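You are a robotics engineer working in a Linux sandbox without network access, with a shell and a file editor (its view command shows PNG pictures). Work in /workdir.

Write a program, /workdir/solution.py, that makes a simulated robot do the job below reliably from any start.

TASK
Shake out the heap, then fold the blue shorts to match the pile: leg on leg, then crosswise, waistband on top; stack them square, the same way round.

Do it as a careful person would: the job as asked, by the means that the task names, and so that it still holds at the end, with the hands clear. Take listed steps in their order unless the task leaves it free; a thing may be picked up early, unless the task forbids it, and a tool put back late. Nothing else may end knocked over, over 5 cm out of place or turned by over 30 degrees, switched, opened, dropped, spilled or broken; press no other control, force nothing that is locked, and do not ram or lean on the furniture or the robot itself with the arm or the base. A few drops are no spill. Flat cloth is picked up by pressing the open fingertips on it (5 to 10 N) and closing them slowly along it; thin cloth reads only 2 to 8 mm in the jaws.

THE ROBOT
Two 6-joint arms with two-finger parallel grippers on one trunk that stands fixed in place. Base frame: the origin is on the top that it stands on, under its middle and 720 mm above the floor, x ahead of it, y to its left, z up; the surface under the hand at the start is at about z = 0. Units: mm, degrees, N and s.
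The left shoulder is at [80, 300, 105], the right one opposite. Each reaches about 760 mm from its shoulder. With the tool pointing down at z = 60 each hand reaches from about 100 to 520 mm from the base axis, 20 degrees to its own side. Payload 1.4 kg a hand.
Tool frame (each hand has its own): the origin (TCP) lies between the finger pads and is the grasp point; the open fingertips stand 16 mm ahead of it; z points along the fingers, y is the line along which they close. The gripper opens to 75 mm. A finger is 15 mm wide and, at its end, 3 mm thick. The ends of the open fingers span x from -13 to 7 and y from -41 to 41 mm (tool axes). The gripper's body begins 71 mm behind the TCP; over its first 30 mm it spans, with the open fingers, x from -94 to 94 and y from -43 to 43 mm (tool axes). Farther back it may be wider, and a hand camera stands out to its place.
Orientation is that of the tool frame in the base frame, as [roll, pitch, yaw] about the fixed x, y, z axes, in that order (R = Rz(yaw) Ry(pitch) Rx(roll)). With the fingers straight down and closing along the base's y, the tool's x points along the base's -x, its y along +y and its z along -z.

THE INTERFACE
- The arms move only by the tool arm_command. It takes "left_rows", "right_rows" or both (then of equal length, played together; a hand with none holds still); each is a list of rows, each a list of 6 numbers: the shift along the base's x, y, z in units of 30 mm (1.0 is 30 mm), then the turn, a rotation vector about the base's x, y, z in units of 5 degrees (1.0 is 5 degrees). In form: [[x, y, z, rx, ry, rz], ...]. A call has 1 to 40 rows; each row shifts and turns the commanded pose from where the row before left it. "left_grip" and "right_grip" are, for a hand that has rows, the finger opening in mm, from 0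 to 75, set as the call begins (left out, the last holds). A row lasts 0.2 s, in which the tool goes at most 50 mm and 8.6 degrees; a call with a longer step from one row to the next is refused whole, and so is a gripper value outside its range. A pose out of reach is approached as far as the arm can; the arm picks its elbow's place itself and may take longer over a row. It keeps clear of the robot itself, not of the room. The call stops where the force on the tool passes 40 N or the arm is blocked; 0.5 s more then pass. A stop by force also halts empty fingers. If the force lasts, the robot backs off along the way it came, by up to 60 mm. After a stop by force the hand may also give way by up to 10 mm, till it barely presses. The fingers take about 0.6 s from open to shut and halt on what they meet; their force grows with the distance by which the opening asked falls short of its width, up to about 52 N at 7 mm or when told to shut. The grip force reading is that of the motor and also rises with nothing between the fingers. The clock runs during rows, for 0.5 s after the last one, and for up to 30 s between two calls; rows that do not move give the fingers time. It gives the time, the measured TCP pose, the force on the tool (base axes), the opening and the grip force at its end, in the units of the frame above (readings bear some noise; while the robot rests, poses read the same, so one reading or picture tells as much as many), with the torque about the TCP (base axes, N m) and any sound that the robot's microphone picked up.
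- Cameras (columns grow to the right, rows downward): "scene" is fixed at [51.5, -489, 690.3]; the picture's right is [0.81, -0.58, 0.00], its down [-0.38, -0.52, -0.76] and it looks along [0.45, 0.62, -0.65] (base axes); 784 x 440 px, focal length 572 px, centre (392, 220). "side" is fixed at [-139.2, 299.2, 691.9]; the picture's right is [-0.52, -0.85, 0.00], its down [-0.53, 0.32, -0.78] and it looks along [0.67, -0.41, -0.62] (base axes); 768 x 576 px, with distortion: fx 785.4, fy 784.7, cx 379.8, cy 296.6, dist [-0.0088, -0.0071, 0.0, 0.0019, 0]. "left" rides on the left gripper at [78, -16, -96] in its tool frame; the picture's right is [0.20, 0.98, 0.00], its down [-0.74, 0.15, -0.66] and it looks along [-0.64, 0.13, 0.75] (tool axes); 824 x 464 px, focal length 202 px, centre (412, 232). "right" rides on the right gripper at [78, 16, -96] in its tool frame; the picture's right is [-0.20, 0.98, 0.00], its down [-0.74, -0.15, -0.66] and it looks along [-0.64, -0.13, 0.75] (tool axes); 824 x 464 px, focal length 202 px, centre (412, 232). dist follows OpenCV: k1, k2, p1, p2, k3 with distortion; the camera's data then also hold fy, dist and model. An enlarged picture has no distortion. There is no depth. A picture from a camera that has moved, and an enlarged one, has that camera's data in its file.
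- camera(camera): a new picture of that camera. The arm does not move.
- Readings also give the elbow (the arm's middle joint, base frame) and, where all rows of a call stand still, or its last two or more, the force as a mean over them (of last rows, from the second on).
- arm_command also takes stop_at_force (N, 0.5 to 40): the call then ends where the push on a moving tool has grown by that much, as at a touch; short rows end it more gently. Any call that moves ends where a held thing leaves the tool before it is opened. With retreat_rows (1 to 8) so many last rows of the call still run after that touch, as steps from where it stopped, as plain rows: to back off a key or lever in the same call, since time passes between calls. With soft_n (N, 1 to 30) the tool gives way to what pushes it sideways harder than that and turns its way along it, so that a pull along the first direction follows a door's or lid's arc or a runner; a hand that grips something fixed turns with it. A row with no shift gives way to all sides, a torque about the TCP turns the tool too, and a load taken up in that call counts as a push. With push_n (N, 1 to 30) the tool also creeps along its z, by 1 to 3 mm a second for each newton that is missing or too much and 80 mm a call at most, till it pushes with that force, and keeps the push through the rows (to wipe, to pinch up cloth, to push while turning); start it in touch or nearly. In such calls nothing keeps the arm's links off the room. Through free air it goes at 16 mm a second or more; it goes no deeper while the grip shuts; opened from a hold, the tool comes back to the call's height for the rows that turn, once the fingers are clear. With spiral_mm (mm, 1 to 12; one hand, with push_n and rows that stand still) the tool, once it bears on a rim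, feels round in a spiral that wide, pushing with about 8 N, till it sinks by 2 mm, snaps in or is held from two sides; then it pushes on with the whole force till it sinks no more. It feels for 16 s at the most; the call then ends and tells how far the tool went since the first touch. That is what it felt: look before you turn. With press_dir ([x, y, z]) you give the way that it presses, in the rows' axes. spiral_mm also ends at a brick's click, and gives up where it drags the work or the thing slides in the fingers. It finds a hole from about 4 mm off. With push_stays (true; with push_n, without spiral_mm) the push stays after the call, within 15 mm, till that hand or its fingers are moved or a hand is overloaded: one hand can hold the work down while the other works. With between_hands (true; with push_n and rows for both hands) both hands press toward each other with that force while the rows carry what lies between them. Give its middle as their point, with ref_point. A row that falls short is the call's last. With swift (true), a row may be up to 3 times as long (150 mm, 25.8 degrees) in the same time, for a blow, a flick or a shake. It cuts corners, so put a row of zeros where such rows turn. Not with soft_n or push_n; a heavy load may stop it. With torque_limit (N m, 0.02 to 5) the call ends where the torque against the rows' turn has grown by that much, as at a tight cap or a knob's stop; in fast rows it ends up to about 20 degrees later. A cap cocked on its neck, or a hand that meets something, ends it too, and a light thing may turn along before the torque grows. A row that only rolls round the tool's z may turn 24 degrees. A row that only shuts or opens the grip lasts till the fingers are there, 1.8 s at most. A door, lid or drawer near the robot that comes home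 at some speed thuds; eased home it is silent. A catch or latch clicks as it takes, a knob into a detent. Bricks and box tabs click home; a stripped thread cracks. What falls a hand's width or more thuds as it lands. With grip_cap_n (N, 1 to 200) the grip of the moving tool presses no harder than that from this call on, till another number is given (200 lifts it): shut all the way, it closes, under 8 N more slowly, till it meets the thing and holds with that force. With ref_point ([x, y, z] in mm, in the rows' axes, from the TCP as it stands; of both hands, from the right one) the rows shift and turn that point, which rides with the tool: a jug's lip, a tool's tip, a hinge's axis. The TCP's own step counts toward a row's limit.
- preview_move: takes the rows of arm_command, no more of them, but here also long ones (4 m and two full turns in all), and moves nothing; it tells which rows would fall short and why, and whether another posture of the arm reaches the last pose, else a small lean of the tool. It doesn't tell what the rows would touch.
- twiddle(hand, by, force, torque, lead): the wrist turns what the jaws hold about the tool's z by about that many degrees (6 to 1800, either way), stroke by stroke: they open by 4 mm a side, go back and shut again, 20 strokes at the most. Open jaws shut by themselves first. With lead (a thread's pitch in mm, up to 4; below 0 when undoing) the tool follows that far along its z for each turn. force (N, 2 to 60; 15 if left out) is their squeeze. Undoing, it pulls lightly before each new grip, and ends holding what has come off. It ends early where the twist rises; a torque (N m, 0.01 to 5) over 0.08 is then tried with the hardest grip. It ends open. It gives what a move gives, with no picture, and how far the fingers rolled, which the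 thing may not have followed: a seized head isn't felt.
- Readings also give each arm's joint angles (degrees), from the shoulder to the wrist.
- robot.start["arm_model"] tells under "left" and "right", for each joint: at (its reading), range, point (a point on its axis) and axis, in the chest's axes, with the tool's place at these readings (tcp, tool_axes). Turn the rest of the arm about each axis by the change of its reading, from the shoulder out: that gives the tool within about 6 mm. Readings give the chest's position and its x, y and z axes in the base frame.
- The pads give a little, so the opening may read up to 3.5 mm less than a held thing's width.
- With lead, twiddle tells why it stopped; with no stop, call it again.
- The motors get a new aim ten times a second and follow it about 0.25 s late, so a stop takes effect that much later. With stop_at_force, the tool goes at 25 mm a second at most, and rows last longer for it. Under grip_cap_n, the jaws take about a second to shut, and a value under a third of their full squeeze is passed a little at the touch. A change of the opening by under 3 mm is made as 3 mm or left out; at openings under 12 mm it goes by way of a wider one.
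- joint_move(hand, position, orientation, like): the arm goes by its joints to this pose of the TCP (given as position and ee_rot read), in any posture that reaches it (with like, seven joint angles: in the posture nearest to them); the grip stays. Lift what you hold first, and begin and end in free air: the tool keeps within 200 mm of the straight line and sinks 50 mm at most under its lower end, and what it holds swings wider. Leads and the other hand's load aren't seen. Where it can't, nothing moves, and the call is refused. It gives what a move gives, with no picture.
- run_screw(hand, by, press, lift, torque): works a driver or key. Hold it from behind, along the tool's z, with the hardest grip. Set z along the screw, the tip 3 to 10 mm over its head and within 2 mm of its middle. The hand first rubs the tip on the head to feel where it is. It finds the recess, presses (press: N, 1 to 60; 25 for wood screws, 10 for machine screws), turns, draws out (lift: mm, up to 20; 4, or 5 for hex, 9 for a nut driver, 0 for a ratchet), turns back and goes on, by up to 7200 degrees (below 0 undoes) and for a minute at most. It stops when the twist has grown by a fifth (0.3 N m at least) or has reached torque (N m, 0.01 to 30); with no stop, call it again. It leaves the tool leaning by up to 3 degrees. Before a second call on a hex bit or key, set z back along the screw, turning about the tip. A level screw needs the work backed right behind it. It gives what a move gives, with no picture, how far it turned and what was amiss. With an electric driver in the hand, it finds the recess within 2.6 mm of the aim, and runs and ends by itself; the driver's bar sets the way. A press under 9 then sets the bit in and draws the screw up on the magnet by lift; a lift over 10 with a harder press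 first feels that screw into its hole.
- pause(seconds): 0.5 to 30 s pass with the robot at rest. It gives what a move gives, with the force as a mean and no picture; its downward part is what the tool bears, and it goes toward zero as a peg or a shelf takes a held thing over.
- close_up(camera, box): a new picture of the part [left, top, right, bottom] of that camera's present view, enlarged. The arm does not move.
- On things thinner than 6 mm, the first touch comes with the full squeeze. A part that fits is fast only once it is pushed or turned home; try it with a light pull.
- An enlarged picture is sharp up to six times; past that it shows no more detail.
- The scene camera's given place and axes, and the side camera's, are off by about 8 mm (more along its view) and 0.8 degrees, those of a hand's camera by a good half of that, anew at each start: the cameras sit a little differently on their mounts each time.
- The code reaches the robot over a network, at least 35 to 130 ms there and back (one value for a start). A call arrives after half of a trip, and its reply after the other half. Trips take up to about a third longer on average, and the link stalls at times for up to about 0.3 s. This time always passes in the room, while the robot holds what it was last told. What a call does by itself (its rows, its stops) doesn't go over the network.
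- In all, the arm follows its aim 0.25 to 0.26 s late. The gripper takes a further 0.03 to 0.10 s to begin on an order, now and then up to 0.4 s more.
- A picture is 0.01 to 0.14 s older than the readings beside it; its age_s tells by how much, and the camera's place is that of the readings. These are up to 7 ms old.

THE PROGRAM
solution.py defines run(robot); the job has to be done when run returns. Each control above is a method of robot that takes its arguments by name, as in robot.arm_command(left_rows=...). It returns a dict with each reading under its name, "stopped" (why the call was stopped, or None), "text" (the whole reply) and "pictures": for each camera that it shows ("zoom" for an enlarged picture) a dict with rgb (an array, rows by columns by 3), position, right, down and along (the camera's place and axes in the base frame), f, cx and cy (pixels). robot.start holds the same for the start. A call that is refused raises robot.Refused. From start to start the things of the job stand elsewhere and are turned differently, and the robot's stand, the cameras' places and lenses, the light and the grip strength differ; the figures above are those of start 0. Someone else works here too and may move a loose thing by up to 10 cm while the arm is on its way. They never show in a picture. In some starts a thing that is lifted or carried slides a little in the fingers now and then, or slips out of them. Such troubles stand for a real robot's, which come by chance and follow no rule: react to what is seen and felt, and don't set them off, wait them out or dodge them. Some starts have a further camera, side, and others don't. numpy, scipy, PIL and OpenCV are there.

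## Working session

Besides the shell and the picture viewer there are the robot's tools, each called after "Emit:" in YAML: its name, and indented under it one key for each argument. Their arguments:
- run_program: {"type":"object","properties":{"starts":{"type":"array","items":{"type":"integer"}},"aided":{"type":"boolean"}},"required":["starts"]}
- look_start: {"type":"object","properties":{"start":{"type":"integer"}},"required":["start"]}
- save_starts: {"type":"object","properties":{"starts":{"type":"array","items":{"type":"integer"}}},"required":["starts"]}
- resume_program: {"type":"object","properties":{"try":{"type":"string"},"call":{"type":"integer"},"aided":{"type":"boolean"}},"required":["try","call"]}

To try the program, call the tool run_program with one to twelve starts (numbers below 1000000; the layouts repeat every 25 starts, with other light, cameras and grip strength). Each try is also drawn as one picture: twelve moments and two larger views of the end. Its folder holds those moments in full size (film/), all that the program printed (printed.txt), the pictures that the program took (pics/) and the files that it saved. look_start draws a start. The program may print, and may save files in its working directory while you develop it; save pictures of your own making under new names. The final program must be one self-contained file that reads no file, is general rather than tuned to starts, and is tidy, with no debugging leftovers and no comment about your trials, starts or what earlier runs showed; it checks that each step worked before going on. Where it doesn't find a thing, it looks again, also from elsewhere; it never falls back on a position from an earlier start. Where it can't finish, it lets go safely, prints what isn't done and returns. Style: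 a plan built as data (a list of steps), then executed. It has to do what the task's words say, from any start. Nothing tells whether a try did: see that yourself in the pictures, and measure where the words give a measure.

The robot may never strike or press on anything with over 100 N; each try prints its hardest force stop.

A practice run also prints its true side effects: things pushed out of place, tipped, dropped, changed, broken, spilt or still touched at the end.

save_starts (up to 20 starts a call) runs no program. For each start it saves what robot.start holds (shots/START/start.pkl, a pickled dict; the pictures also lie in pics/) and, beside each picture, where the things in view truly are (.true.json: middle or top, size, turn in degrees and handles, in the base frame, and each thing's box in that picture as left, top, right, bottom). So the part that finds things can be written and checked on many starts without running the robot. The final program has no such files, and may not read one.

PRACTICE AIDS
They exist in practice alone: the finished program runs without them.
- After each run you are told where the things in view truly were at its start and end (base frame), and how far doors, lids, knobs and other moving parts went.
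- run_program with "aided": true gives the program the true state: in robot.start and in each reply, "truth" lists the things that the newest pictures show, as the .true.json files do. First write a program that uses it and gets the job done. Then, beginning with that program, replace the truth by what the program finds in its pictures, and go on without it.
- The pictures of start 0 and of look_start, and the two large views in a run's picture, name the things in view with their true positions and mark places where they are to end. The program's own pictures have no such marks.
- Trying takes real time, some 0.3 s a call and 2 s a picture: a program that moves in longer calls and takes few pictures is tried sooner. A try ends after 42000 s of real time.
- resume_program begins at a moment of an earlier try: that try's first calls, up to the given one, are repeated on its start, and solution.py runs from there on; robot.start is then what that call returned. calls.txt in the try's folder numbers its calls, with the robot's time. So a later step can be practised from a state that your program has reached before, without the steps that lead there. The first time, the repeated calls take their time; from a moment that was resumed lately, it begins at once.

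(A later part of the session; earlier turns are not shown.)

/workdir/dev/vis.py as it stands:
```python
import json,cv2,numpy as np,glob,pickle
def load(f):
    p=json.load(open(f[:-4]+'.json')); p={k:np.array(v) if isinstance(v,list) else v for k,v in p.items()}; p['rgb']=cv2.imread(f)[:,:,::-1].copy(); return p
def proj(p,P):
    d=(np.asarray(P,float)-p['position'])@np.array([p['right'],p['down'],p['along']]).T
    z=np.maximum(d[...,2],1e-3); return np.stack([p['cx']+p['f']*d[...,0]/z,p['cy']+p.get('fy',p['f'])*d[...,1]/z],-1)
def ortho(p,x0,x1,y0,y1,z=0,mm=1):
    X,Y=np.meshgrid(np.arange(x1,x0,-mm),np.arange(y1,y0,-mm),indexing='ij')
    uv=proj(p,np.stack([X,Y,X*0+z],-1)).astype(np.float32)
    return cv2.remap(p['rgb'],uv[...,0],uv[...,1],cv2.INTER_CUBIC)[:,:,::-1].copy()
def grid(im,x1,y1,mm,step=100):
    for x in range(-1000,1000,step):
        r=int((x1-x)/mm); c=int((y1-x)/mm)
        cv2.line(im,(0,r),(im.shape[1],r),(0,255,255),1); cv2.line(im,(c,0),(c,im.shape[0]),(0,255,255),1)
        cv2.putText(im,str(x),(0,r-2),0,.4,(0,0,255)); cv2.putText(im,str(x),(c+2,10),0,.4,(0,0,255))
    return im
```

```bash
cd /workdir && cat src/f_shapes.py src/g_hands.py dev/exp.py dev/core.py dev/spy.py
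```

```text
# ---------------------------------------------------------------------------- the shorts' shapes

# Outlines from the middle of the waistband: along the centre fold, then to the left of it.
HALVED = np.array([[0, 0], [290, 0], [470, 40], [470, 285], [275, 268], [45, 192], [0, 190]])
FOLDED = np.array([[0, 0], [268, 0], [268, 266], [70, 286], [70, 205], [45, 192], [0, 190]])


@dataclass
class Frame:
    origin: np.ndarray
    angle: float

    def place(self, local):
        return self.origin + np.asarray(local) @ along(self.angle + np.array([0, 90]))

    def local(self, points):
        return (points[..., :2] - self.origin) @ along(self.angle + np.array([0, 90])).T


def filled(grid, polygon):
    cells = np.rint(grid.cells(polygon)[:, ::-1] * 16).astype(np.int32)
    return cv2.fillPoly(np.zeros(grid.shape, np.uint8), [cells], 1, shift=4) > 0


def fit(view, shape):
    """The frame that lays a shape on the cloth of a view, and the share that they overlap."""
    moments = cv2.moments(np.float32(shape))
    middle = np.array([moments["m10"], moments["m01"]]) / moments["m00"]
    sides = np.roll(shape, -1, 0) - shape
    normals, fits = along(heading(sides) - 90), []
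    for angle in range(0, 360, 30):
        frame = Frame(view.points.mean(0) - Frame(0, angle).place(middle), angle)
        for scale in (60, 40, 30, 20, 15, 10, 7, 5, 5, 5):
            line = frame.local(view.outline[::3])
            t = np.clip(((line[:, None] - shape) * sides).sum(-1) / norm(sides) ** 2, 0, 1)
            gaps = norm(line[:, None] - shape - t[..., None] * sides)
            normal, weight = normals[gaps.argmin(1)], 1 / (1 + (gaps.min(1) / scale) ** 2)
            off = ((line - shape[gaps.argmin(1)]) * normal).sum(1)
            slope = np.c_[normal, line[:, 0] * normal[:, 1] - line[:, 1] * normal[:, 0]]
            step = np.linalg.lstsq(slope * weight[:, None], off * weight, rcond=None)[0]
            frame = Frame(frame.place(step[:2]), wrap(frame.angle + np.degrees(step[2])))
        mask = filled(view.grid, frame.place(shape))
        fits.append((frame, (mask & view.cloth).sum() / (mask | view.cloth).sum()))
    return max(fits, key=lambda pair: pair[1])


def other_waist_corner(view, grip):
    """The corner at the end of the taut waistband that trails from a grip."""
    line, found = view.outline, []
    for tip, outward, angle in view.corners():
        length = norm(at(tip, 15) - grip)
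        chord = grip[:2] + np.linspace(0.4, 0.95, 12)[:, None] * (tip - grip[:2])
        bend = cdist(chord, line).min(1).mean()
        if 270 < length < 410 and bend < 25:
            found.append((abs(length - 360) / 3 + bend + angle / 6, tip, outward))
    if not found:
        raise Trouble("the waistband does not trail from the hand")
    return min(found, key=lambda corner: corner[0])[1:]


def inner_hem_corners(view, frame):
    """The left and the right leg's corner at the gap between them, in a frame along the legs."""
    line = frame.local(view.outline)
    hull = cv2.convexHull(np.float32(line))
    depth = np.array([cv2.pointPolygonTest(hull, tuple(p), True) for p in line])
    hems = (line[:, 0] > 100) & (abs(line[:, 1]) < 80)
    if not hems.any():
        raise Trouble("the legs do not lie out")
    if depth[hems].max() > 70:
        line = np.roll(line, -(depth * hems).argmax(), 0)
        left, right = line[:120], line[-120:]
        return left[(left @ [1, -0.8]).argmax()], right[(right @ [1, 0.8]).argmax()]
    ends = line[hems]
    ways = np.arange(10, 80, 2)[:, None, None] * along(np.arange(156, 205, 2))
    seams = view.creases(frame.place(ends[:, None, None] + ways))
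    clearness = np.percentile(seams, 35, axis=1).max(1) / (1 + (ends[:, 1] / 40) ** 2)
    return (ends[clearness.argmax()],) * 2


# ---------------------------------------------------------------------------- handling cloth

@dataclass
class Pinch:
    point: np.ndarray
    ridge: float           # heading of the ridge that the jaws are to raise
    opening: float = 50.0
    turn: float = 0.0      # by how much the hand will turn afterwards
    lean: tuple = (0, 0)


def moved(aims, shift):
    return {h: replace(aim, point=aim.point + shift) for h, aim in aims.items()}


class Hands:
    """Pinches, carries, shakes and lets go of cloth."""

    def __init__(self, arms, eyes):
        self.arms, self.eyes, self.planner = arms, eyes, arms.planner
        self.held = set()
        self.twist = {}  # each hand's yaw against the line from the right hand to the left one

    def stance(self, pinches):
        """The cost, the posture and the aims of the best way to make these pinches."""
        kept = {h: self.arms.aim(h) for h in self.held - set(pinches)}
        rest = np.array([self.arms.q[h] if h in kept else PARKED[h] for h in (0, 1)])
        ways = []
        for flips in itertools.product((0, 180), repeat=len(pinches)):
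            aims = {h: Aim(at(p.point, 0), wrap(p.ridge + flip), 1, p.lean)
                    for (h, p), flip in zip(pinches.items(), flips)}
            q = self.planner.solve(self.planner.afresh(rest, aims), {**aims, **kept}, rest)
            faults, wishes = self.planner.cost(q, aims)
            rolls = sum(((q[h, 5] - p.turn / 2) / 60) ** 2 for h, p in pinches.items())
            ways.append((5 * faults + wishes + rolls, q, aims, kept))
        return min(ways, key=lambda way: way[0])

    def pinch(self, view, pinches, flat=True):
        arms = self.arms
        cost, q, aims, kept = self.stance(pinches)
        log("pinch", round(cost, 1), q.round().tolist(), {h: (a.point.round(), round(a.yaw), round(facing(skeleton(q)[1][h]))) for h, a in aims.items()})
        if cost > 150:
            raise Trouble("the cloth is out of reach")
        arms.travel(self.planner.solve(q, {**kept, **moved(aims, 55 * UP)}),
                    {h: p.opening for h, p in pinches.items()})
        arms.settle(aims, 6, 1)
        for h, p in pinches.items():
            shift, misfit = self.eyes.shift(h, view, p.point)
            log("shift", h, shift, round(float(misfit), 3))
            if flat:
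                aims[h].point = at(p.point + shift, 0)
        arms.carry([{**kept, **moved(aims, 25 * UP)}], 25, keep_bias=True)
        arms.settle(aims, 3, 2)
        arms.press(aims, 6)
        log("pressed", {h: arms.tips()[h] - aims[h].point for h in aims})
        arms.wait(1, dict.fromkeys(aims, 0), grip_cap_n=50)
        for h in aims: self.eyes.take(HANDS[h])
        self.held |= set(aims)
        self.carry([{**kept, **moved(aims, 50 * UP)}], 30)
        tips = arms.tips()
        self.twist = {h: arms.aim(h).yaw - heading(tips[0] - tips[1]) for h in (0, 1)}

    def check(self):
        for h in self.held:
            if not self.arms.holds(h):
                raise Trouble(f"the {HANDS[h]} hand holds no cloth")

    def carry(self, stops, step=40):
        self.arms.carry(stops, step)
        self.check()

    def span(self):
        return norm(np.subtract(*self.arms.tips()))

    def both(self, middle, span, angle=90.0):
        """Aims for both hands, the left one lying at that heading from the right one."""
        half = at(along(angle) * span / 2, 0)
        return {h: Aim(middle + side * half, self.twist[h] + angle) for h, side in enumerate((1, -1))}

    def shake(self, aims, times, stroke):
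        top = self.arms.q
        low = self.planner.solve(top, moved(aims, stroke), rounds=15)
        self.arms.play([low, low, top, top] * times, swift=True)
        self.check()

    def release(self, away=(0, 0, 70)):
        hands, self.held = self.held, set()
        if hands:
            self.arms.wait(1, dict.fromkeys(hands, 45))
            self.arms.carry([moved({h: self.arms.aim(h) for h in hands}, away)])


from core import *
from spy import *
def show(g,rgb): return np.ascontiguousarray(rgb[::-1,::-1,::-1])
def px(g,p): return (2*g.half-g.cells(p))[...,::-1].round().astype(np.int32)
class Exp:
    def __init__(s,robot):
        s.r=Spy(robot); s.a=Arms(s.r); s.e=Eyes(s.r,s.a); s.h=Hands(s.a,s.e); s.k=0
    def survey(s):
        pics=s.e.survey(); G=Grid((250,-100),(500,700),3.); v=View(G,pics,40); s.pile,iou=fit(v,FOLDED); c=s.pile.place([136,145]); log('pile',s.pile,iou,s.r.truth['folded shorts'])
        s.a.planner.bumps=[(c,180,45)]; s.far=c[0]+210; s.y0=c[1]+170; s.grid=Grid((400,s.y0+240),(340,360),2.); s.bar=grown(filled(s.grid,s.pile.place(FOLDED)),12)
        return s.view(pics[-2:])
    def view(s,pics):
        v=View(s.grid,pics,barred=s.bar); P=np.vstack([np.c_[v.outline,v.outline[:,0]*0+z] for z in(0,40)])
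        return View(s.grid,[s.e.enlarged(p,P) for p in pics],barred=s.bar)
    def look(s,k=0,hands=(0,1)): return s.view(s.e.look(LOOKS[k],hands))
    def draw(s,v,name,pts=(),polys=()):
        g=v.grid; A=[p.sample(g.raised(v.z)) for p in v.pictures]; w=np.array([ok*(1+(p.sort(g.raised(v.z))!=0))/(300+norm(g.points-p.place[:2])) for p,(c,ok) in zip(v.pictures,A)])
        im=show(g,np.choose(w.argmax(0)[...,None],[c for c,ok in A])*(w.max(0)>0)[...,None])
        for P in polys: cv2.polylines(im,[px(g,np.array(P))],True,(0,255,255),1)
        for p in pts: cv2.circle(im,tuple(int(c) for c in px(g,p)),3,(0,0,255),-1)
        cv2.putText(im,f'{start_no()} {name} #{s.r.n}',(3,16),0,.55,(0,255,255),2); cv2.imwrite(f'v{s.k:02d}_{name}.jpg',im); s.k+=1
        pickle.dump((s.r.n,g.middle,g.half*g.cell,v.z,[(p.place,p.axes) for p in v.pictures]),open(f'v{s.k-1:02d}_{name}.pkl','wb'))
    def oc(s): t=s.r.truth['blue shorts']; return np.array(t['own_corners']+[t['neck']])
import glob as _g
from spy import log
for _f in sorted(_g.glob('/workdir/src/*.py')): exec(compile(open(_f).read(),_f,'exec'))
import time,pickle,os,numpy as np,builtins
np.set_printoptions(suppress=True,precision=1,linewidth=200)
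def log(*a):
    with open('log.txt','a') as f: builtins.print(*a,file=f)
def start_no():
    try: return int(os.getcwd().split('start')[-1].split('_')[0])
    except ValueError: return int(os.environ.get('START',0))
class Spy:
    """logs every call; keeps the newest truth"""
    def __init__(s,robot):
        s.r=robot; s.start=robot.start; s.Refused=robot.Refused; s.n=0; s.t0=time.time(); s.truth={}; s.keep(robot.start); s.c0=time.process_time(); s.rec=open('calls.pkl','wb'); s.dump('start',{},robot.start)
    def dump(s,name,kw,r): pickle.dump((s.n,name,kw,{k:v for k,v in r.items() if k!='pictures'}),s.rec); s.rec.flush()
    def keep(s,r):
        for t in r.get('truth') or []:
            if not(t['name']=='folded shorts' and t['centre'][2]<25): s.truth[t['name']]=t
    def __getattr__(s,name):
        def call(**kw):
            cpu=time.process_time()-s.c0
            r=getattr(s.r,name)(**kw); s.n+=1; s.keep(r); s.dump(name,kw,r)
            head=f"#{s.n} t={r.get('time_s')} real={time.time()-s.t0:.0f} cpu={cpu:.2f}"
            if name in('camera','close_up'):
                log(head,name,*kw.values(),*[(np.array(t['own_corners']+[t['neck']]).astype(int).tolist(),t['lies_open'],t['top_z']) for t in r.get('truth') or [] if t['name']=='blue shorts' and 'neck' in t])
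            else:
                extra=[l for l in r['text'].split('\n') if l and not l.startswith(('time_s','left_','right_','chest','left joints','right joints'))]
                log(head,len(kw.get('left_rows',[])),{k:v for k,v in kw.items() if 'rows' not in k} or '',*[f"{h[0].upper()}{np.array(r[h+'_position']).round()} F{np.array(r[h+'_wrist_force']).round()} w{r[h+'_grip_width']}" for h in('left','right')],'STOP '+str(r['stopped']) if r['stopped'] else '',*extra)
            s.c0=time.process_time()
            return r
        return call
```

```bash
cd /workdir && cat dev/vs.py dev/data.py dev/mock2.py dev/sheet.py; ls runs | tail -30; ls runs/011_start6 runs/011_start6/pics | head -100
```

```text
# vs.py RUN cols width name[,name] [starts...] : sheet of the program's drawn views
import sys,glob,os; sys.path.insert(0,'/workdir/dev')
from sheet import *
run,cols,w,names=sys.argv[1:5]; ds=[f'runs/{run}_start{s}' for s in sys.argv[5:]] or sorted(glob.glob(f'runs/{run}_*'),key=lambda d:int(d.split('start')[1].split('_')[0]))
if os.path.exists('view/a.jpg'): os.remove('view/a.jpg')
sheet([cv2.resize(cv2.imread(f),(361,341)) if int(w)<=361 else cv2.imread(f) for d in ds for f in sorted(glob.glob(d+'/v*.jpg')) if any(n in f.split('/')[-1] for n in names.split(','))],int(cols),int(w))
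import sys,os,time; sys.path.insert(0,'/workdir/dev')
from tops import *; from core import *
np.set_printoptions(suppress=True,precision=1,linewidth=200)
class Run:
    def __init__(s,run,start):
        s.d=f'/workdir/runs/{run}_start{start}'; s.C=calls(s.d); s.start=start; s.marks=None; s.cache=pickle.load(open(s.d+'/poses.pkl','rb')) if os.path.exists(s.d+'/poses.pkl') else {}
        s.shots=[n for n,c in s.C.items() if c[1]=='camera']; s.zooms=[n for n,c in s.C.items() if c[1]=='close_up']; s.ref=s.shots[:7]
    def q(s,n):
        r=[c[3] for k,c in s.C.items() if k<=n and 'left_joint angles' in c[3]][-1]; a=np.array([r[h+'_joint angles'] for h in HANDS]); return (np.delete(a,2,1)-[0,0,0,0,90,0])*[[-1,1,1,1,-1,-1],[1]*6]
    def raw(s,n): return Picture(load(s.C[n][4]),s.C[n][2]['camera'],s.q(n))
    def survey(s):
        s.marks=[Landmarks(s.raw(n)) for n in s.ref]
        if s.ref[0] in s.cache:
            for n,m in zip(s.ref,s.marks): m.picture.place,m.picture.axes=s.cache[n]
        else:
            s.inl=true_up(s.marks)
            for n,m in zip(s.ref,s.marks): s.cache[n]=m.picture.place,m.picture.axes
    def pic(s,n):
        p=s.raw(n); m=max(k for k in s.shots if k<=n and s.C[k][2]['camera']==p.name)
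        if m not in s.cache:
            if not s.marks: s.survey()
            if m not in s.cache: q=s.raw(m); s.inl=true_up([Landmarks(q)],s.marks); s.cache[m]=q.place,q.axes
            pickle.dump(s.cache,open(s.d+'/poses.pkl','wb'))
        p.place,p.axes=s.cache[m]; return p
    def truth(s,n,name='blue shorts'):
        for k in range(n,-1,-1):
            for t in s.C[k][3].get('truth') or []:
                if t['name']==name and not(name=='folded shorts' and t['centre'][2]<25): return t
def show(g,rgb): return np.ascontiguousarray(rgb[::-1,::-1,::-1])
def px(g,p): return (2*g.half-g.cells(p))[...,::-1].round().astype(np.int32)
def mark(im,g,p,t,col=(0,0,255)): x,y=px(g,p); cv2.circle(im,(int(x),int(y)),2,col,-1); cv2.putText(im,t,(int(x)+3,int(y)),0,.6,col,2)
def poly(im,g,P,col=(0,255,255),closed=True): cv2.polylines(im,[px(g,np.array(P))],closed,col,1)
def rect(t): return np.array(t['centre'][:2])+np.array([[1,1],[1,-1],[-1,-1],[-1,1]])*t['size'][:2]/2@spin(2,t['yaw'])[:2,:2].T
def label(im,t): cv2.putText(im,t,(5,22),0,.7,(0,0,0),4); cv2.putText(im,t,(5,22),0,.7,(0,255,255),2); return im

def saved(run,start,name):
    """the views that the program drew"""
    R=Run(run,start); out=[]
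    for f in sorted(glob.glob(f'{R.d}/v*_{name}*.pkl')):
        n,mid,half,z,poses=pickle.load(open(f,'rb'))[:5]; pics=[R.raw(k) for k in [k for k in R.zooms if k<=n][-len(poses):]]
        for p,c in zip(pics,poses): p.place,p.axes=c
        t=R.truth(7,'folded shorts'); g=Grid(mid,half,2.); v=View(g,pics,z,grown(filled(g,Frame(Frame(np.array(t['centre'][:2]),t['yaw']-90).place([-136,-145]),t['yaw']-90).place(FOLDED)),12)&(z<20)); v.n=n; v.R=R; out.append(v)
    return out
# kinematic dry run with drawn cloth
import sys,os; sys.path.insert(0,'/workdir/dev'); sys.path.insert(0,'/workdir')
from mock import *; import exp; from core import *
os.environ['START']=sys.argv[1]; os.makedirs('/tmp/mock',exist_ok=True); os.chdir('/tmp/mock'); open('log.txt','w')
m=Mock(int(sys.argv[1])%25)
class Fake:
    def __init__(s,P): s.P=np.array(P,float); s.place=np.zeros(3); s.axes=np.eye(3)
    def sort(s,pts): return 2*filled(s.g,s.P).astype(np.float32)-1
def fake(e,P): f=Fake(P); f.g=e.grid; return View(e.grid,[f])
def survey(s):
    t=s.r.truth['folded shorts']; s.pile=Frame(Frame(np.array(t['centre'][:2]),t['yaw']-90).place([-136,-145]),t['yaw']-90); c=s.pile.place([136,145])
    s.a.planner.bumps=[(c,180,45)]; s.far=c[0]+210; s.y0=c[1]+170; s.grid=Grid((400,s.y0+240),(340,360),2.); s.a.travel(LOOKS[0]); s.i=0
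    return fake(s,s.oc()[3,:2]+[[-10,0],[90,-90],[190,0],[90,90]])
def look(s,k=0,hands=(0,1)):
    t=s.a.tips()[:,:2]; q=s.a.q.copy(); q[list(hands)]=LOOKS[k][list(hands)]; s.a.travel(q,dict.fromkeys(hands,75)); s.i+=1; f=Frame(t.mean(0),heading(t[0]-t[1])-90)
    if s.i==1: s.r.truth['blue shorts']['own_corners'][2]=list(t[1]+[80,340])+[0]; s.r.truth['blue shorts']['own_corners'][3]=list(t[1])+[0]; return fake(s,t[1]+[[0,0],[300,300],[80,340]])
    if s.i==2: yI=s.y0+215; L=min(s.far-45,60+np.sqrt(575**2-(yI+300)**2))-175; s.P=f.place([[-15,-190],[L,-250],[L,-15],[L-100,0],[L,15],[L,250],[-15,190]])
    if s.i==2 or len(hands)==1: return fake(s,s.P)
    return fake(s,Frame(t[0]+[-15,20],-90).place(HALVED))
exp.Exp.survey=survey; exp.Exp.look=look; exp.Exp.draw=lambda *a:0; exp.Eyes.shift=lambda *a:(np.zeros(2),0); exp.Eyes.look=lambda *a:sys.exit()
import solution; solution.run(m)
import sys,glob,cv2,numpy as np,os
def sheet(files,cols,w,out='view/a.jpg'):
    ims=[]
    for f in files:
        im=cv2.imread(f) if isinstance(f,str) else f
        h=int(w*.6) if len({(cv2.imread(g) if isinstance(g,str) else g).shape for g in files[:6]})>1 else int(w*im.shape[0]/im.shape[1]) if not ims else ims[0].shape[0]
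        s=min(w/im.shape[1],h/im.shape[0]); r=cv2.resize(im,None,fx=s,fy=s,interpolation=cv2.INTER_AREA)[:h,:w]; c=np.zeros((h,w,3),np.uint8); c[:r.shape[0],:r.shape[1]]=r
        if isinstance(f,str): cv2.putText(c,(f.split('/')[1].split('_')[-1][5:]+' ' if f.startswith('runs') else '')+os.path.basename(f)[:-4],(3,15),0,.5,(0,0,255),2)
        ims.append(c)
    while len(ims)%cols: ims.append(ims[0]*0)
    cv2.imwrite(out,np.vstack([np.hstack(ims[i:i+cols]) for i in range(0,len(ims),cols)]))
if __name__=='__main__': sheet(sys.argv[3:],int(sys.argv[1]),int(sys.argv[2]))
006_start9
007_start10
008_start23
009_start0
009_start1
009_start2
010_start10
010_start11
010_start12
010_start20
010_start23
010_start25
010_start3
010_start33
010_start4
010_start5
010_start6
010_start9
011_start10
011_start11
011_start12
011_start20
011_start23
011_start25
011_start3
011_start33
011_start4
011_start5
011_start6
011_start9
runs/011_start6:
calls.pkl
calls.txt
film
film.png
log.txt
pics
printed.txt
solution.py
v00_heap.jpg
v00_heap.pkl
v01_trail.jpg
v01_trail.pkl
v02_spread.jpg
v02_spread.pkl
v03_half73.jpg
v03_half73.pkl
v04_end.jpg
v04_end.pkl

runs/011_start6/pics:
000_left.json
000_left.png
000_right.json
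000_right.png
000_scene.json
000_scene.png
000_side.json
000_side.png
003_left.json
003_left.png
004_right.json
004_right.png
008_left.json
008_left.png
009_right.json
009_right.png
012_left.json
012_left.png
013_right.json
013_right.png
014_scene.json
014_scene.png
015_zoom.json
015_zoom.png
016_zoom.json
016_zoom.png
019_right.json
019_right.png
027_right.json
027_right.png
037_left.json
037_left.png
038_zoom.json
038_zoom.png
042_left.json
042_left.png
047_left.json
047_left.png
059_left.json
059_left.png
060_right.json
060_right.png
061_zoom.json
061_zoom.png
062_zoom.json
062_zoom.png
066_left.json
066_left.png
067_right.json
067_right.png
074_left.json
074_left.png
075_right.json
075_right.png
081_scene.json
081_scene.png
082_left.json
082_left.png
083_right.json
083_right.png
091_left.json
091_left.png
092_right.json
092_right.png
093_zoom.json
093_zoom.png
094_zoom.json
094_zoom.png
098_left.json
098_left.png
099_right.json
099_right.png
106_left.json
106_left.png
107_right.json
107_right.png
113_scene.json
113_scene.png
114_left.json
```

```bash
cd /workdir && python3 dev/vs.py 011 5 361 heap,trail,spread,half,end 6 10 11 9 && cp view/a.jpg view/b.jpg && python3 dev/vs.py 011 6 300 trail
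```

```text
(no output)
```

View /workdir/view/b.jpg

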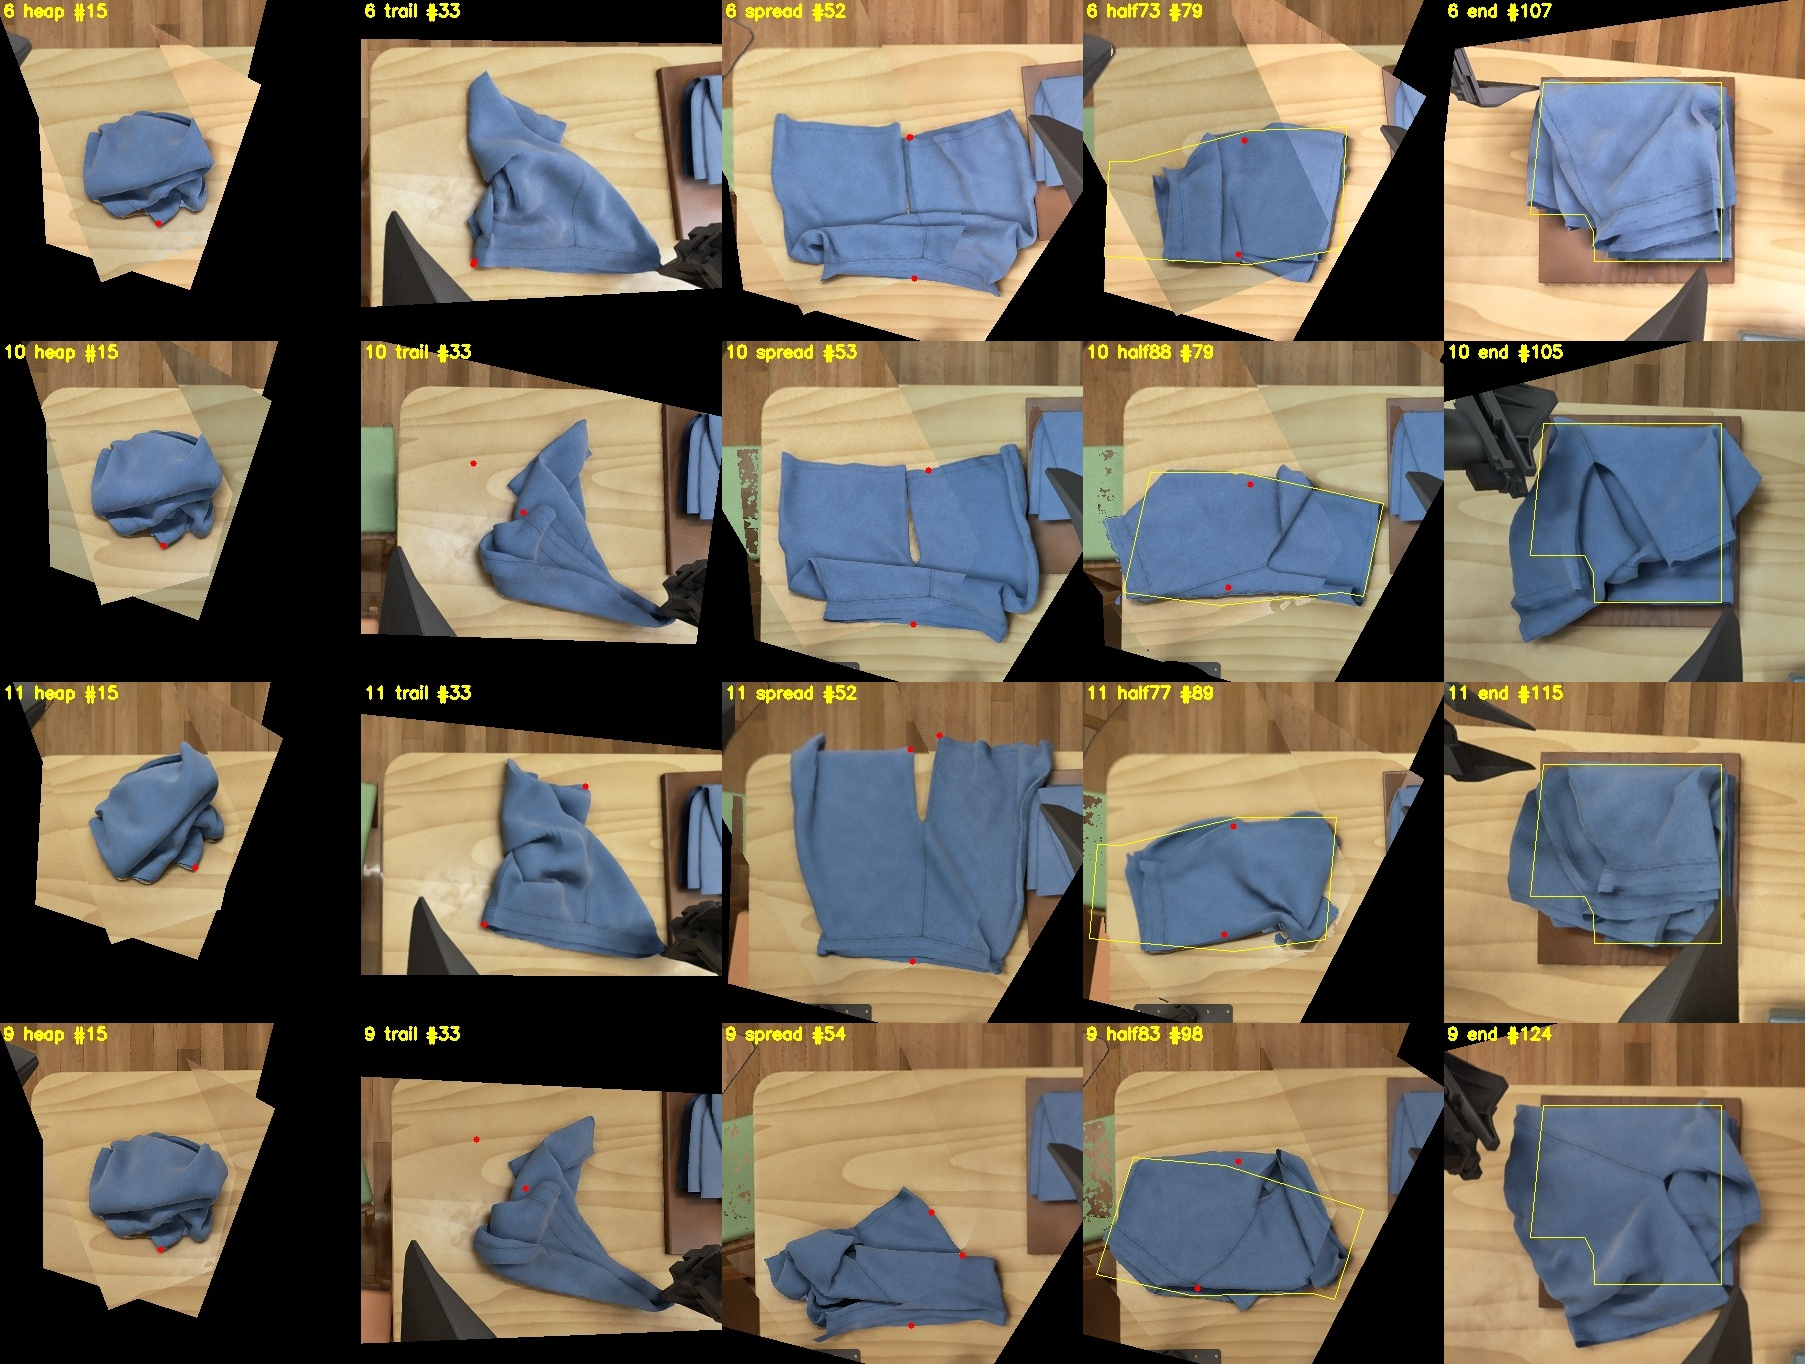

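View /workdir/view/a.jpg

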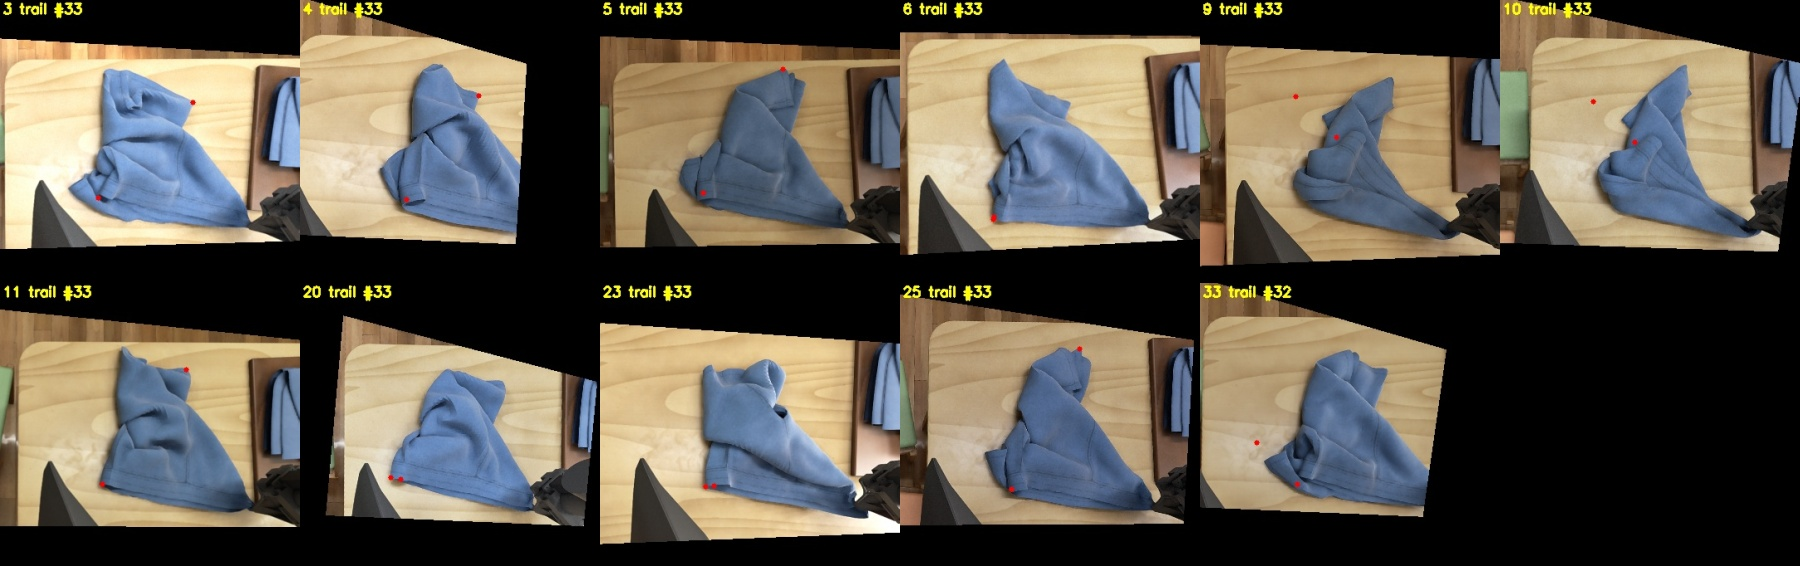

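View /workdir/runs/011_start6/film.png

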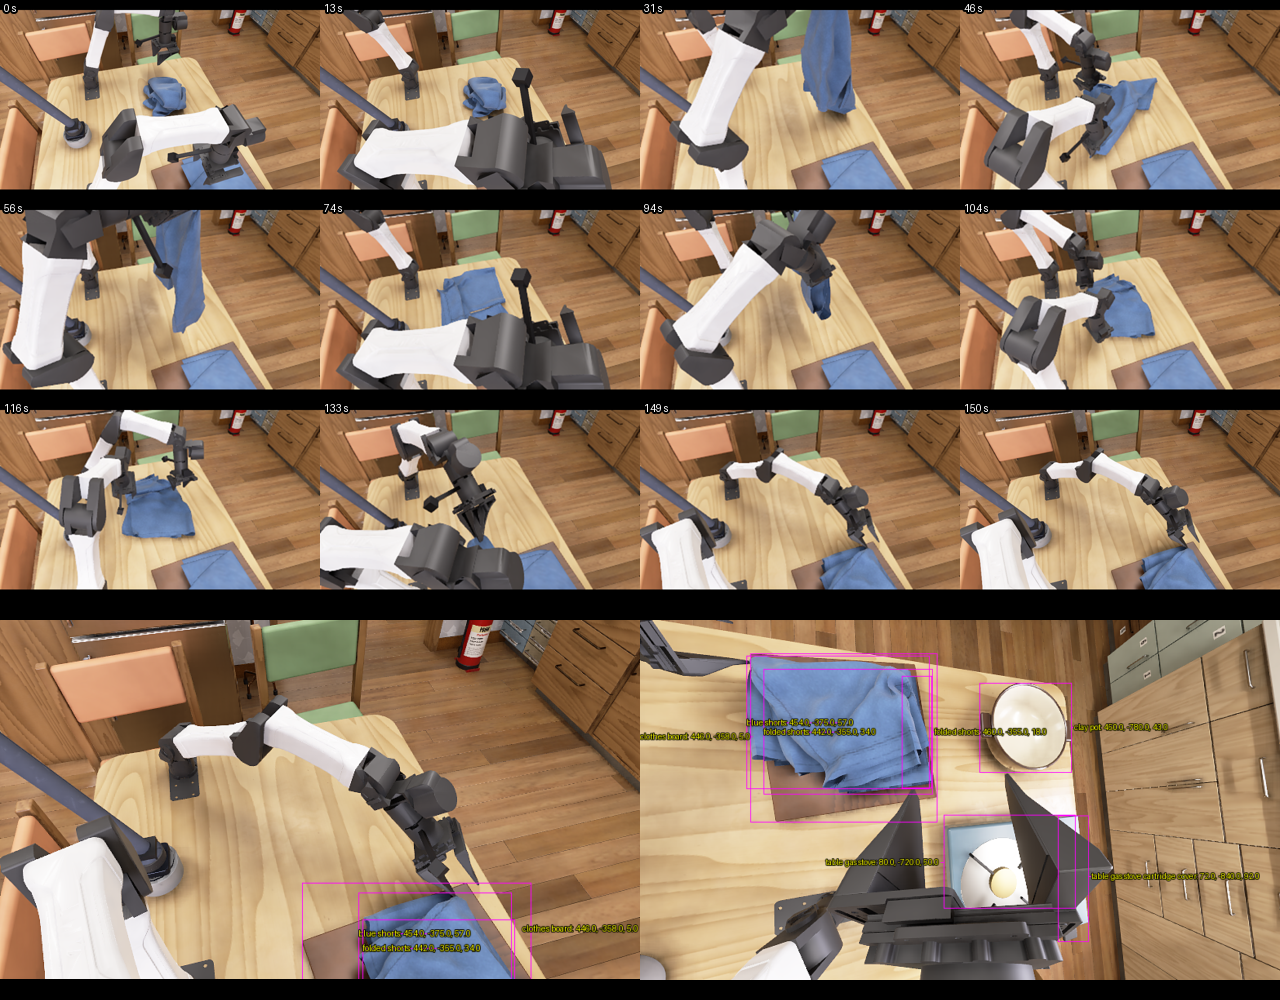

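```bash
cd /workdir && cat runs/010_start6/solution.py && ls runs/010_start6 && cat dev/tops.py && cat dev/mock.py
```

```text
import sys; sys.path.insert(0,'/workdir/dev')
from exp import *
STARTS=[25,33,12,9,10,23,4,6,5,20,3,11]
def run(robot):
    v=STARTS.index(start_no()); e=Exp(robot); a=e.a; e.survey(); e.cap=[None,50][v%2]; kind=v//2
    oc=e.oc(); turn=heading(oc[2]-oc[3])-heading(np.array([56,140.])); T=lambda p:oc[3,:2]+spin(2,turn)[:2,:2]@(np.array(p)-[314,117])
    W=(T([300,112]),along(turn+180),16,0,True,.3); lobe=(T([313,203]),along(turn+165),14,0,True,.4)
    def spread(span):
        e.yaw0=[np.clip(wrap(a.aim(h).yaw),-60,60)-90 for h in(0,1)]
        t=a.tips(); m=t.mean(0); top=e.pair([430,e.mid,570],span)
        a.carry([e.pair(at(m,300),(span+norm(t[0]-t[1]))/2),top],70); e.shake(top); log('span',norm(a.tips()[0]-a.tips()[1])); e.shot('scene'); e.shot('left'); e.shot('right')
        a.carry([e.pair([e.far-30,e.mid,520],span-15)],60); a.carry([e.pair([e.far-170,e.mid,170],span-15),e.pair([300,e.mid,50],span-15),e.pair([200,e.mid,12],span-25)],[40,70][v%2])
        e.release((0,1)); e.look(); e.shot('scene')
    def corner(i,jaw=0):
        oc=e.oc()[:,:2]; u=unit(unit(oc[i]-oc[4])+unit(oc[i]-oc[3-i])); return (oc[i]+u*15,u,18,jaw,True,0)
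    def lobe_now():
        oc=e.oc()[:,:2]; R=spin(2,heading(oc[2]-oc[4])-heading(np.array([-37,52.])))[:2,:2]; return (oc[2]+R@[-57,-54],R@along(165),14,0,True,.4)
    if kind==0:
        if not e.pinch({1:W},opening=50): return
        g=a.aim(1); a.carry([{1:replace(g,point=g.point+[-40,-110,0])}]); a.travel(np.array([LOOKS[0][0],a.q[1]])); p=e.shot('left'); e.zoom('left',e.region(),p)
        e.pinch({0:lobe_now()},opening=55); spread(330)
    elif kind==1:
        if not e.pinch({0:lobe},opening=55): return
        g=a.aim(0); a.carry([{0:replace(g,point=g.point+[-30,80,0])}]); a.travel(np.array([a.q[0],LOOKS[1][1]])); p=e.shot('right'); e.zoom('right',e.region(),p)
        e.pinch({1:(e.oc()[3,:2]+W[1]*15,)+W[1:]},opening=50); spread(330)
    else:
        if not e.pinch({1:W},opening=50): return
        g=a.aim(1); top={1:Aim(np.array([400,20,620.]),30)}
        a.carry([{1:replace(g,point=g.point+[-30,-30,150])},top],70); e.shake(top)
        a.travel(np.array([[50,-25,80,70,25,-100],a.q[1]])); box=[[x,y,z] for x in(250,550) for y in(-80,120) for z in(0,640)]
        e.zoom('left',box); e.shot('scene')
        a.travel(np.array([[25,-22,56,83,25,106],a.q[1]])); e.zoom('left',box)
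        way={2:[[480,250,480],[330,20,170],[170,-90,30]],3:[[560,100,520],[400,50,170],[170,-20,30]],4:[[330,260,500],[330,60,170],[200,-110,30]],5:[[430,160,420],[330,-20,250],[230,-100,150]]}[kind]
        a.travel(np.array([LOOKS[2][0],a.q[1]])); a.carry([{1:Aim(np.array(p,float),40)} for p in way],60); p=e.shot('left'); e.zoom('left',e.region(),p); e.shot('scene')
        c=corner(2); e.pinch({0:c[:4]+(False,0)},opening=50); spread(380)
    jaw=[0,45,-45][v%3]
    if not e.pinch({0:corner(2,jaw),1:corner(3,-jaw)}): return
    spread(385)
    # waist corner on waist corner
    oc=e.oc(); c=corner(2,45)
    if not e.pinch({0:c}): return
    g=a.aim(0); arc=[{0:Aim(at(oc[2]+(oc[3]-oc[2])*(1-np.cos(t))/2,12+110*np.sin(t)),g.yaw)} for t in np.linspace(0,np.pi,7)[1:]]
    a.carry(arc,50); a.settle([0],4,1); e.release([0]); e.look(); oc=e.oc()[:,:2]; u=unit(oc[4]-oc[3]); n=along(heading(u)+90)
    if not e.pinch({0:(oc[4]+n*10,unit(u+n),25,45,True,0),1:((oc[2]+oc[3])/2+unit(n-u)*15,unit(n-u),25,-45,True,0)},opening=65): return
    e.yaw0=[a.aim(h).yaw-90 for h in(0,1)]; top=e.pair([430,e.mid,570],175,90,-40)
    a.carry([e.pair([330,e.mid-40,300],170,90,-40),top],70); e.shake(top,2); log('span',norm(a.tips()[0]-a.tips()[1])); e.shot('scene'); e.shot('left'); e.shot('right')
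    a.carry([e.pair([e.far-60,e.mid-50,520],175,90,-40)],60); a.carry([e.pair([e.far-170,e.mid-50,170],175,90,-40),e.pair([300,e.mid-50,50],175,80),e.pair([160,e.mid-50,12],170,77)],50)
    e.release((0,1)); e.look(); e.shot('scene')
calls.pkl
calls.txt
film
film.png
log.txt
pics
poses.pkl
printed.txt
solution.py
# top-down views of every zoom picture of a camera: tops.py RUN cam cols width starts...
import sys,pickle; sys.path.insert(0,'/workdir/dev')
from vis import *; from sheet import sheet
def calls(d):
    """n -> (n, name, kw, reply, picture file)"""
    f=open(d+'/calls.pkl','rb'); o={}; pics=iter(sorted((p for p in glob.glob(d+'/pics/*.png') if '/000_' not in p),key=lambda p:int(p.split('/')[-1].split('_')[0])))
    while True:
        try: c=pickle.load(f); o[c[0]]=c+((next(pics,None) if c[1] in('camera','close_up') else None),)
        except EOFError: return o
def files(run,*specs): return [calls(f'/workdir/runs/{run}_start{s.split(":")[0]}')[int(n)][4] for s in specs for n in s.split(':')[1].split(',')]
if __name__=='__main__':
    run,cam,cols,w=sys.argv[1:5]; rows=[]
    if cam=='raw': sheet([f[9:] for f in files(run,*sys.argv[5:])],int(cols),int(w)); sys.exit()
    for s in sys.argv[5:]:
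        d=f'runs/{run}_start{s}'; C=calls(d); ims=[]
        for n,name,kw,r,f in C.values():
            if name=='close_up' and kw['camera']==cam and n>19:
                p=load(f); im=ortho(p,50,750,-220,480,0,1.4)
                t=[t for t in r.get('truth',[]) if t['name']=='blue shorts']
                if t and t[0]['top_z']>400: continue
                for i,c in enumerate(t[0]['own_corners']+[t[0]['neck']] if t else []): cv2.putText(im,'0123n'[i],(int((480-c[1])/1.4)-5,int((750-c[0])/1.4)+5),0,.6,(0,0,255),2)
                cv2.putText(im,f"{s} #{n} {t[0]['lies_open'] if t else ''}",(5,22),0,.7,(0,255,255),2); ims.append(im)
        rows+=(ims+[im*0]*9)[:int(cols)]
    sheet(rows,int(cols),int(w))
import sys,os,pickle,json,glob,numpy as np; sys.path.insert(0,'/workdir/dev')
from kin import Kin,Rot
import core
class Refused(Exception): pass
class Mock:
    Refused=Refused
    def __init__(s,n):
        s.start=pickle.load(open(f'/workdir/shots/{n}/start.pkl','rb')); s.k={h:Kin(h) for h in core.HANDS}; s.t=0; s.w={h:75 for h in core.HANDS}
        s.p={h:(np.array(s.start[h+'_position']),Rot.from_euler('xyz',s.start[h+'_ee_rot'],degrees=True).as_matrix()) for h in core.HANDS}
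        s.truth=s.start['truth']=sum([json.load(open(f))['things'] for f in glob.glob(f'/workdir/shots/{n}/pics/*.true.json')],[]); s.pl=core.Planner()
    def q(s): return np.array([s.k[h].ik(*s.p[h]) for h in core.HANDS])
    def reading(s,text=''):
        r=dict(time_s=round(s.t,1),stopped=None,text=text)
        for h,q,sg in zip(core.HANDS,s.q(),(-1,1)):
            r.update({h+'_position':list(s.p[h][0]),h+'_wrist_force':[0,0,0],h+'_grip_width':s.w[h],h+'_joint angles':[sg*q[0],q[1],0,q[2],q[3],90+sg*q[4],sg*q[5]]})
        return r
    def arm_command(s,**kw):
        worst=0; jump=0; assert len(kw['left_rows'])<=40
        for rows in zip(kw['left_rows'],kw['right_rows']):
            q0=s.q()
            for h,row in zip(core.HANDS,np.array(rows)):
                f=3 if kw.get('swift') else 1; assert np.linalg.norm(row[:3])*30<=50*f and np.linalg.norm(row[3:])*5<=8.6*f
                s.p[h]=(s.p[h][0]+row[:3]*30,Rot.from_rotvec(row[3:]*5,degrees=True).as_matrix()@s.p[h][1]); s.w[h]=max(4,kw.get(h+'_grip',s.w[h]))
            s.t+=.2; worst=max(worst,s.pl.cost(s.q(),{})[0]); jump=max(jump,abs(s.q()-q0).max())
        s.t+=.6
        return s.reading(f'fault {worst:.1f} jump {jump:.0f} q {s.q().round().astype(int).tolist()}')
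    def camera(s,camera):
        p=dict(s.start['pictures'][camera])
        if camera in core.HANDS:
            R0=Rot.from_euler('xyz',s.start[camera+'_ee_rot'],degrees=True).as_matrix(); P,R=s.p[camera]; D=R@R0.T
            p['position']=P+D@(np.array(p['position'])-s.start[camera+'_position'])
            for k in('right','down','along'): p[k]=D@p[k]
        return dict(pictures={camera:p},truth=s.truth)
    def close_up(s,camera,box): return dict(pictures={'zoom':s.camera(camera)['pictures'][camera]},truth=s.truth)
if __name__=='__main__':
    os.environ['START']=sys.argv[1]; os.makedirs('/tmp/mock',exist_ok=True); os.chdir('/tmp/mock'); open('log.txt','w')
    sys.path.insert(0,'/workdir'); import solution; solution.run(Mock(int(sys.argv[1])%25))
```

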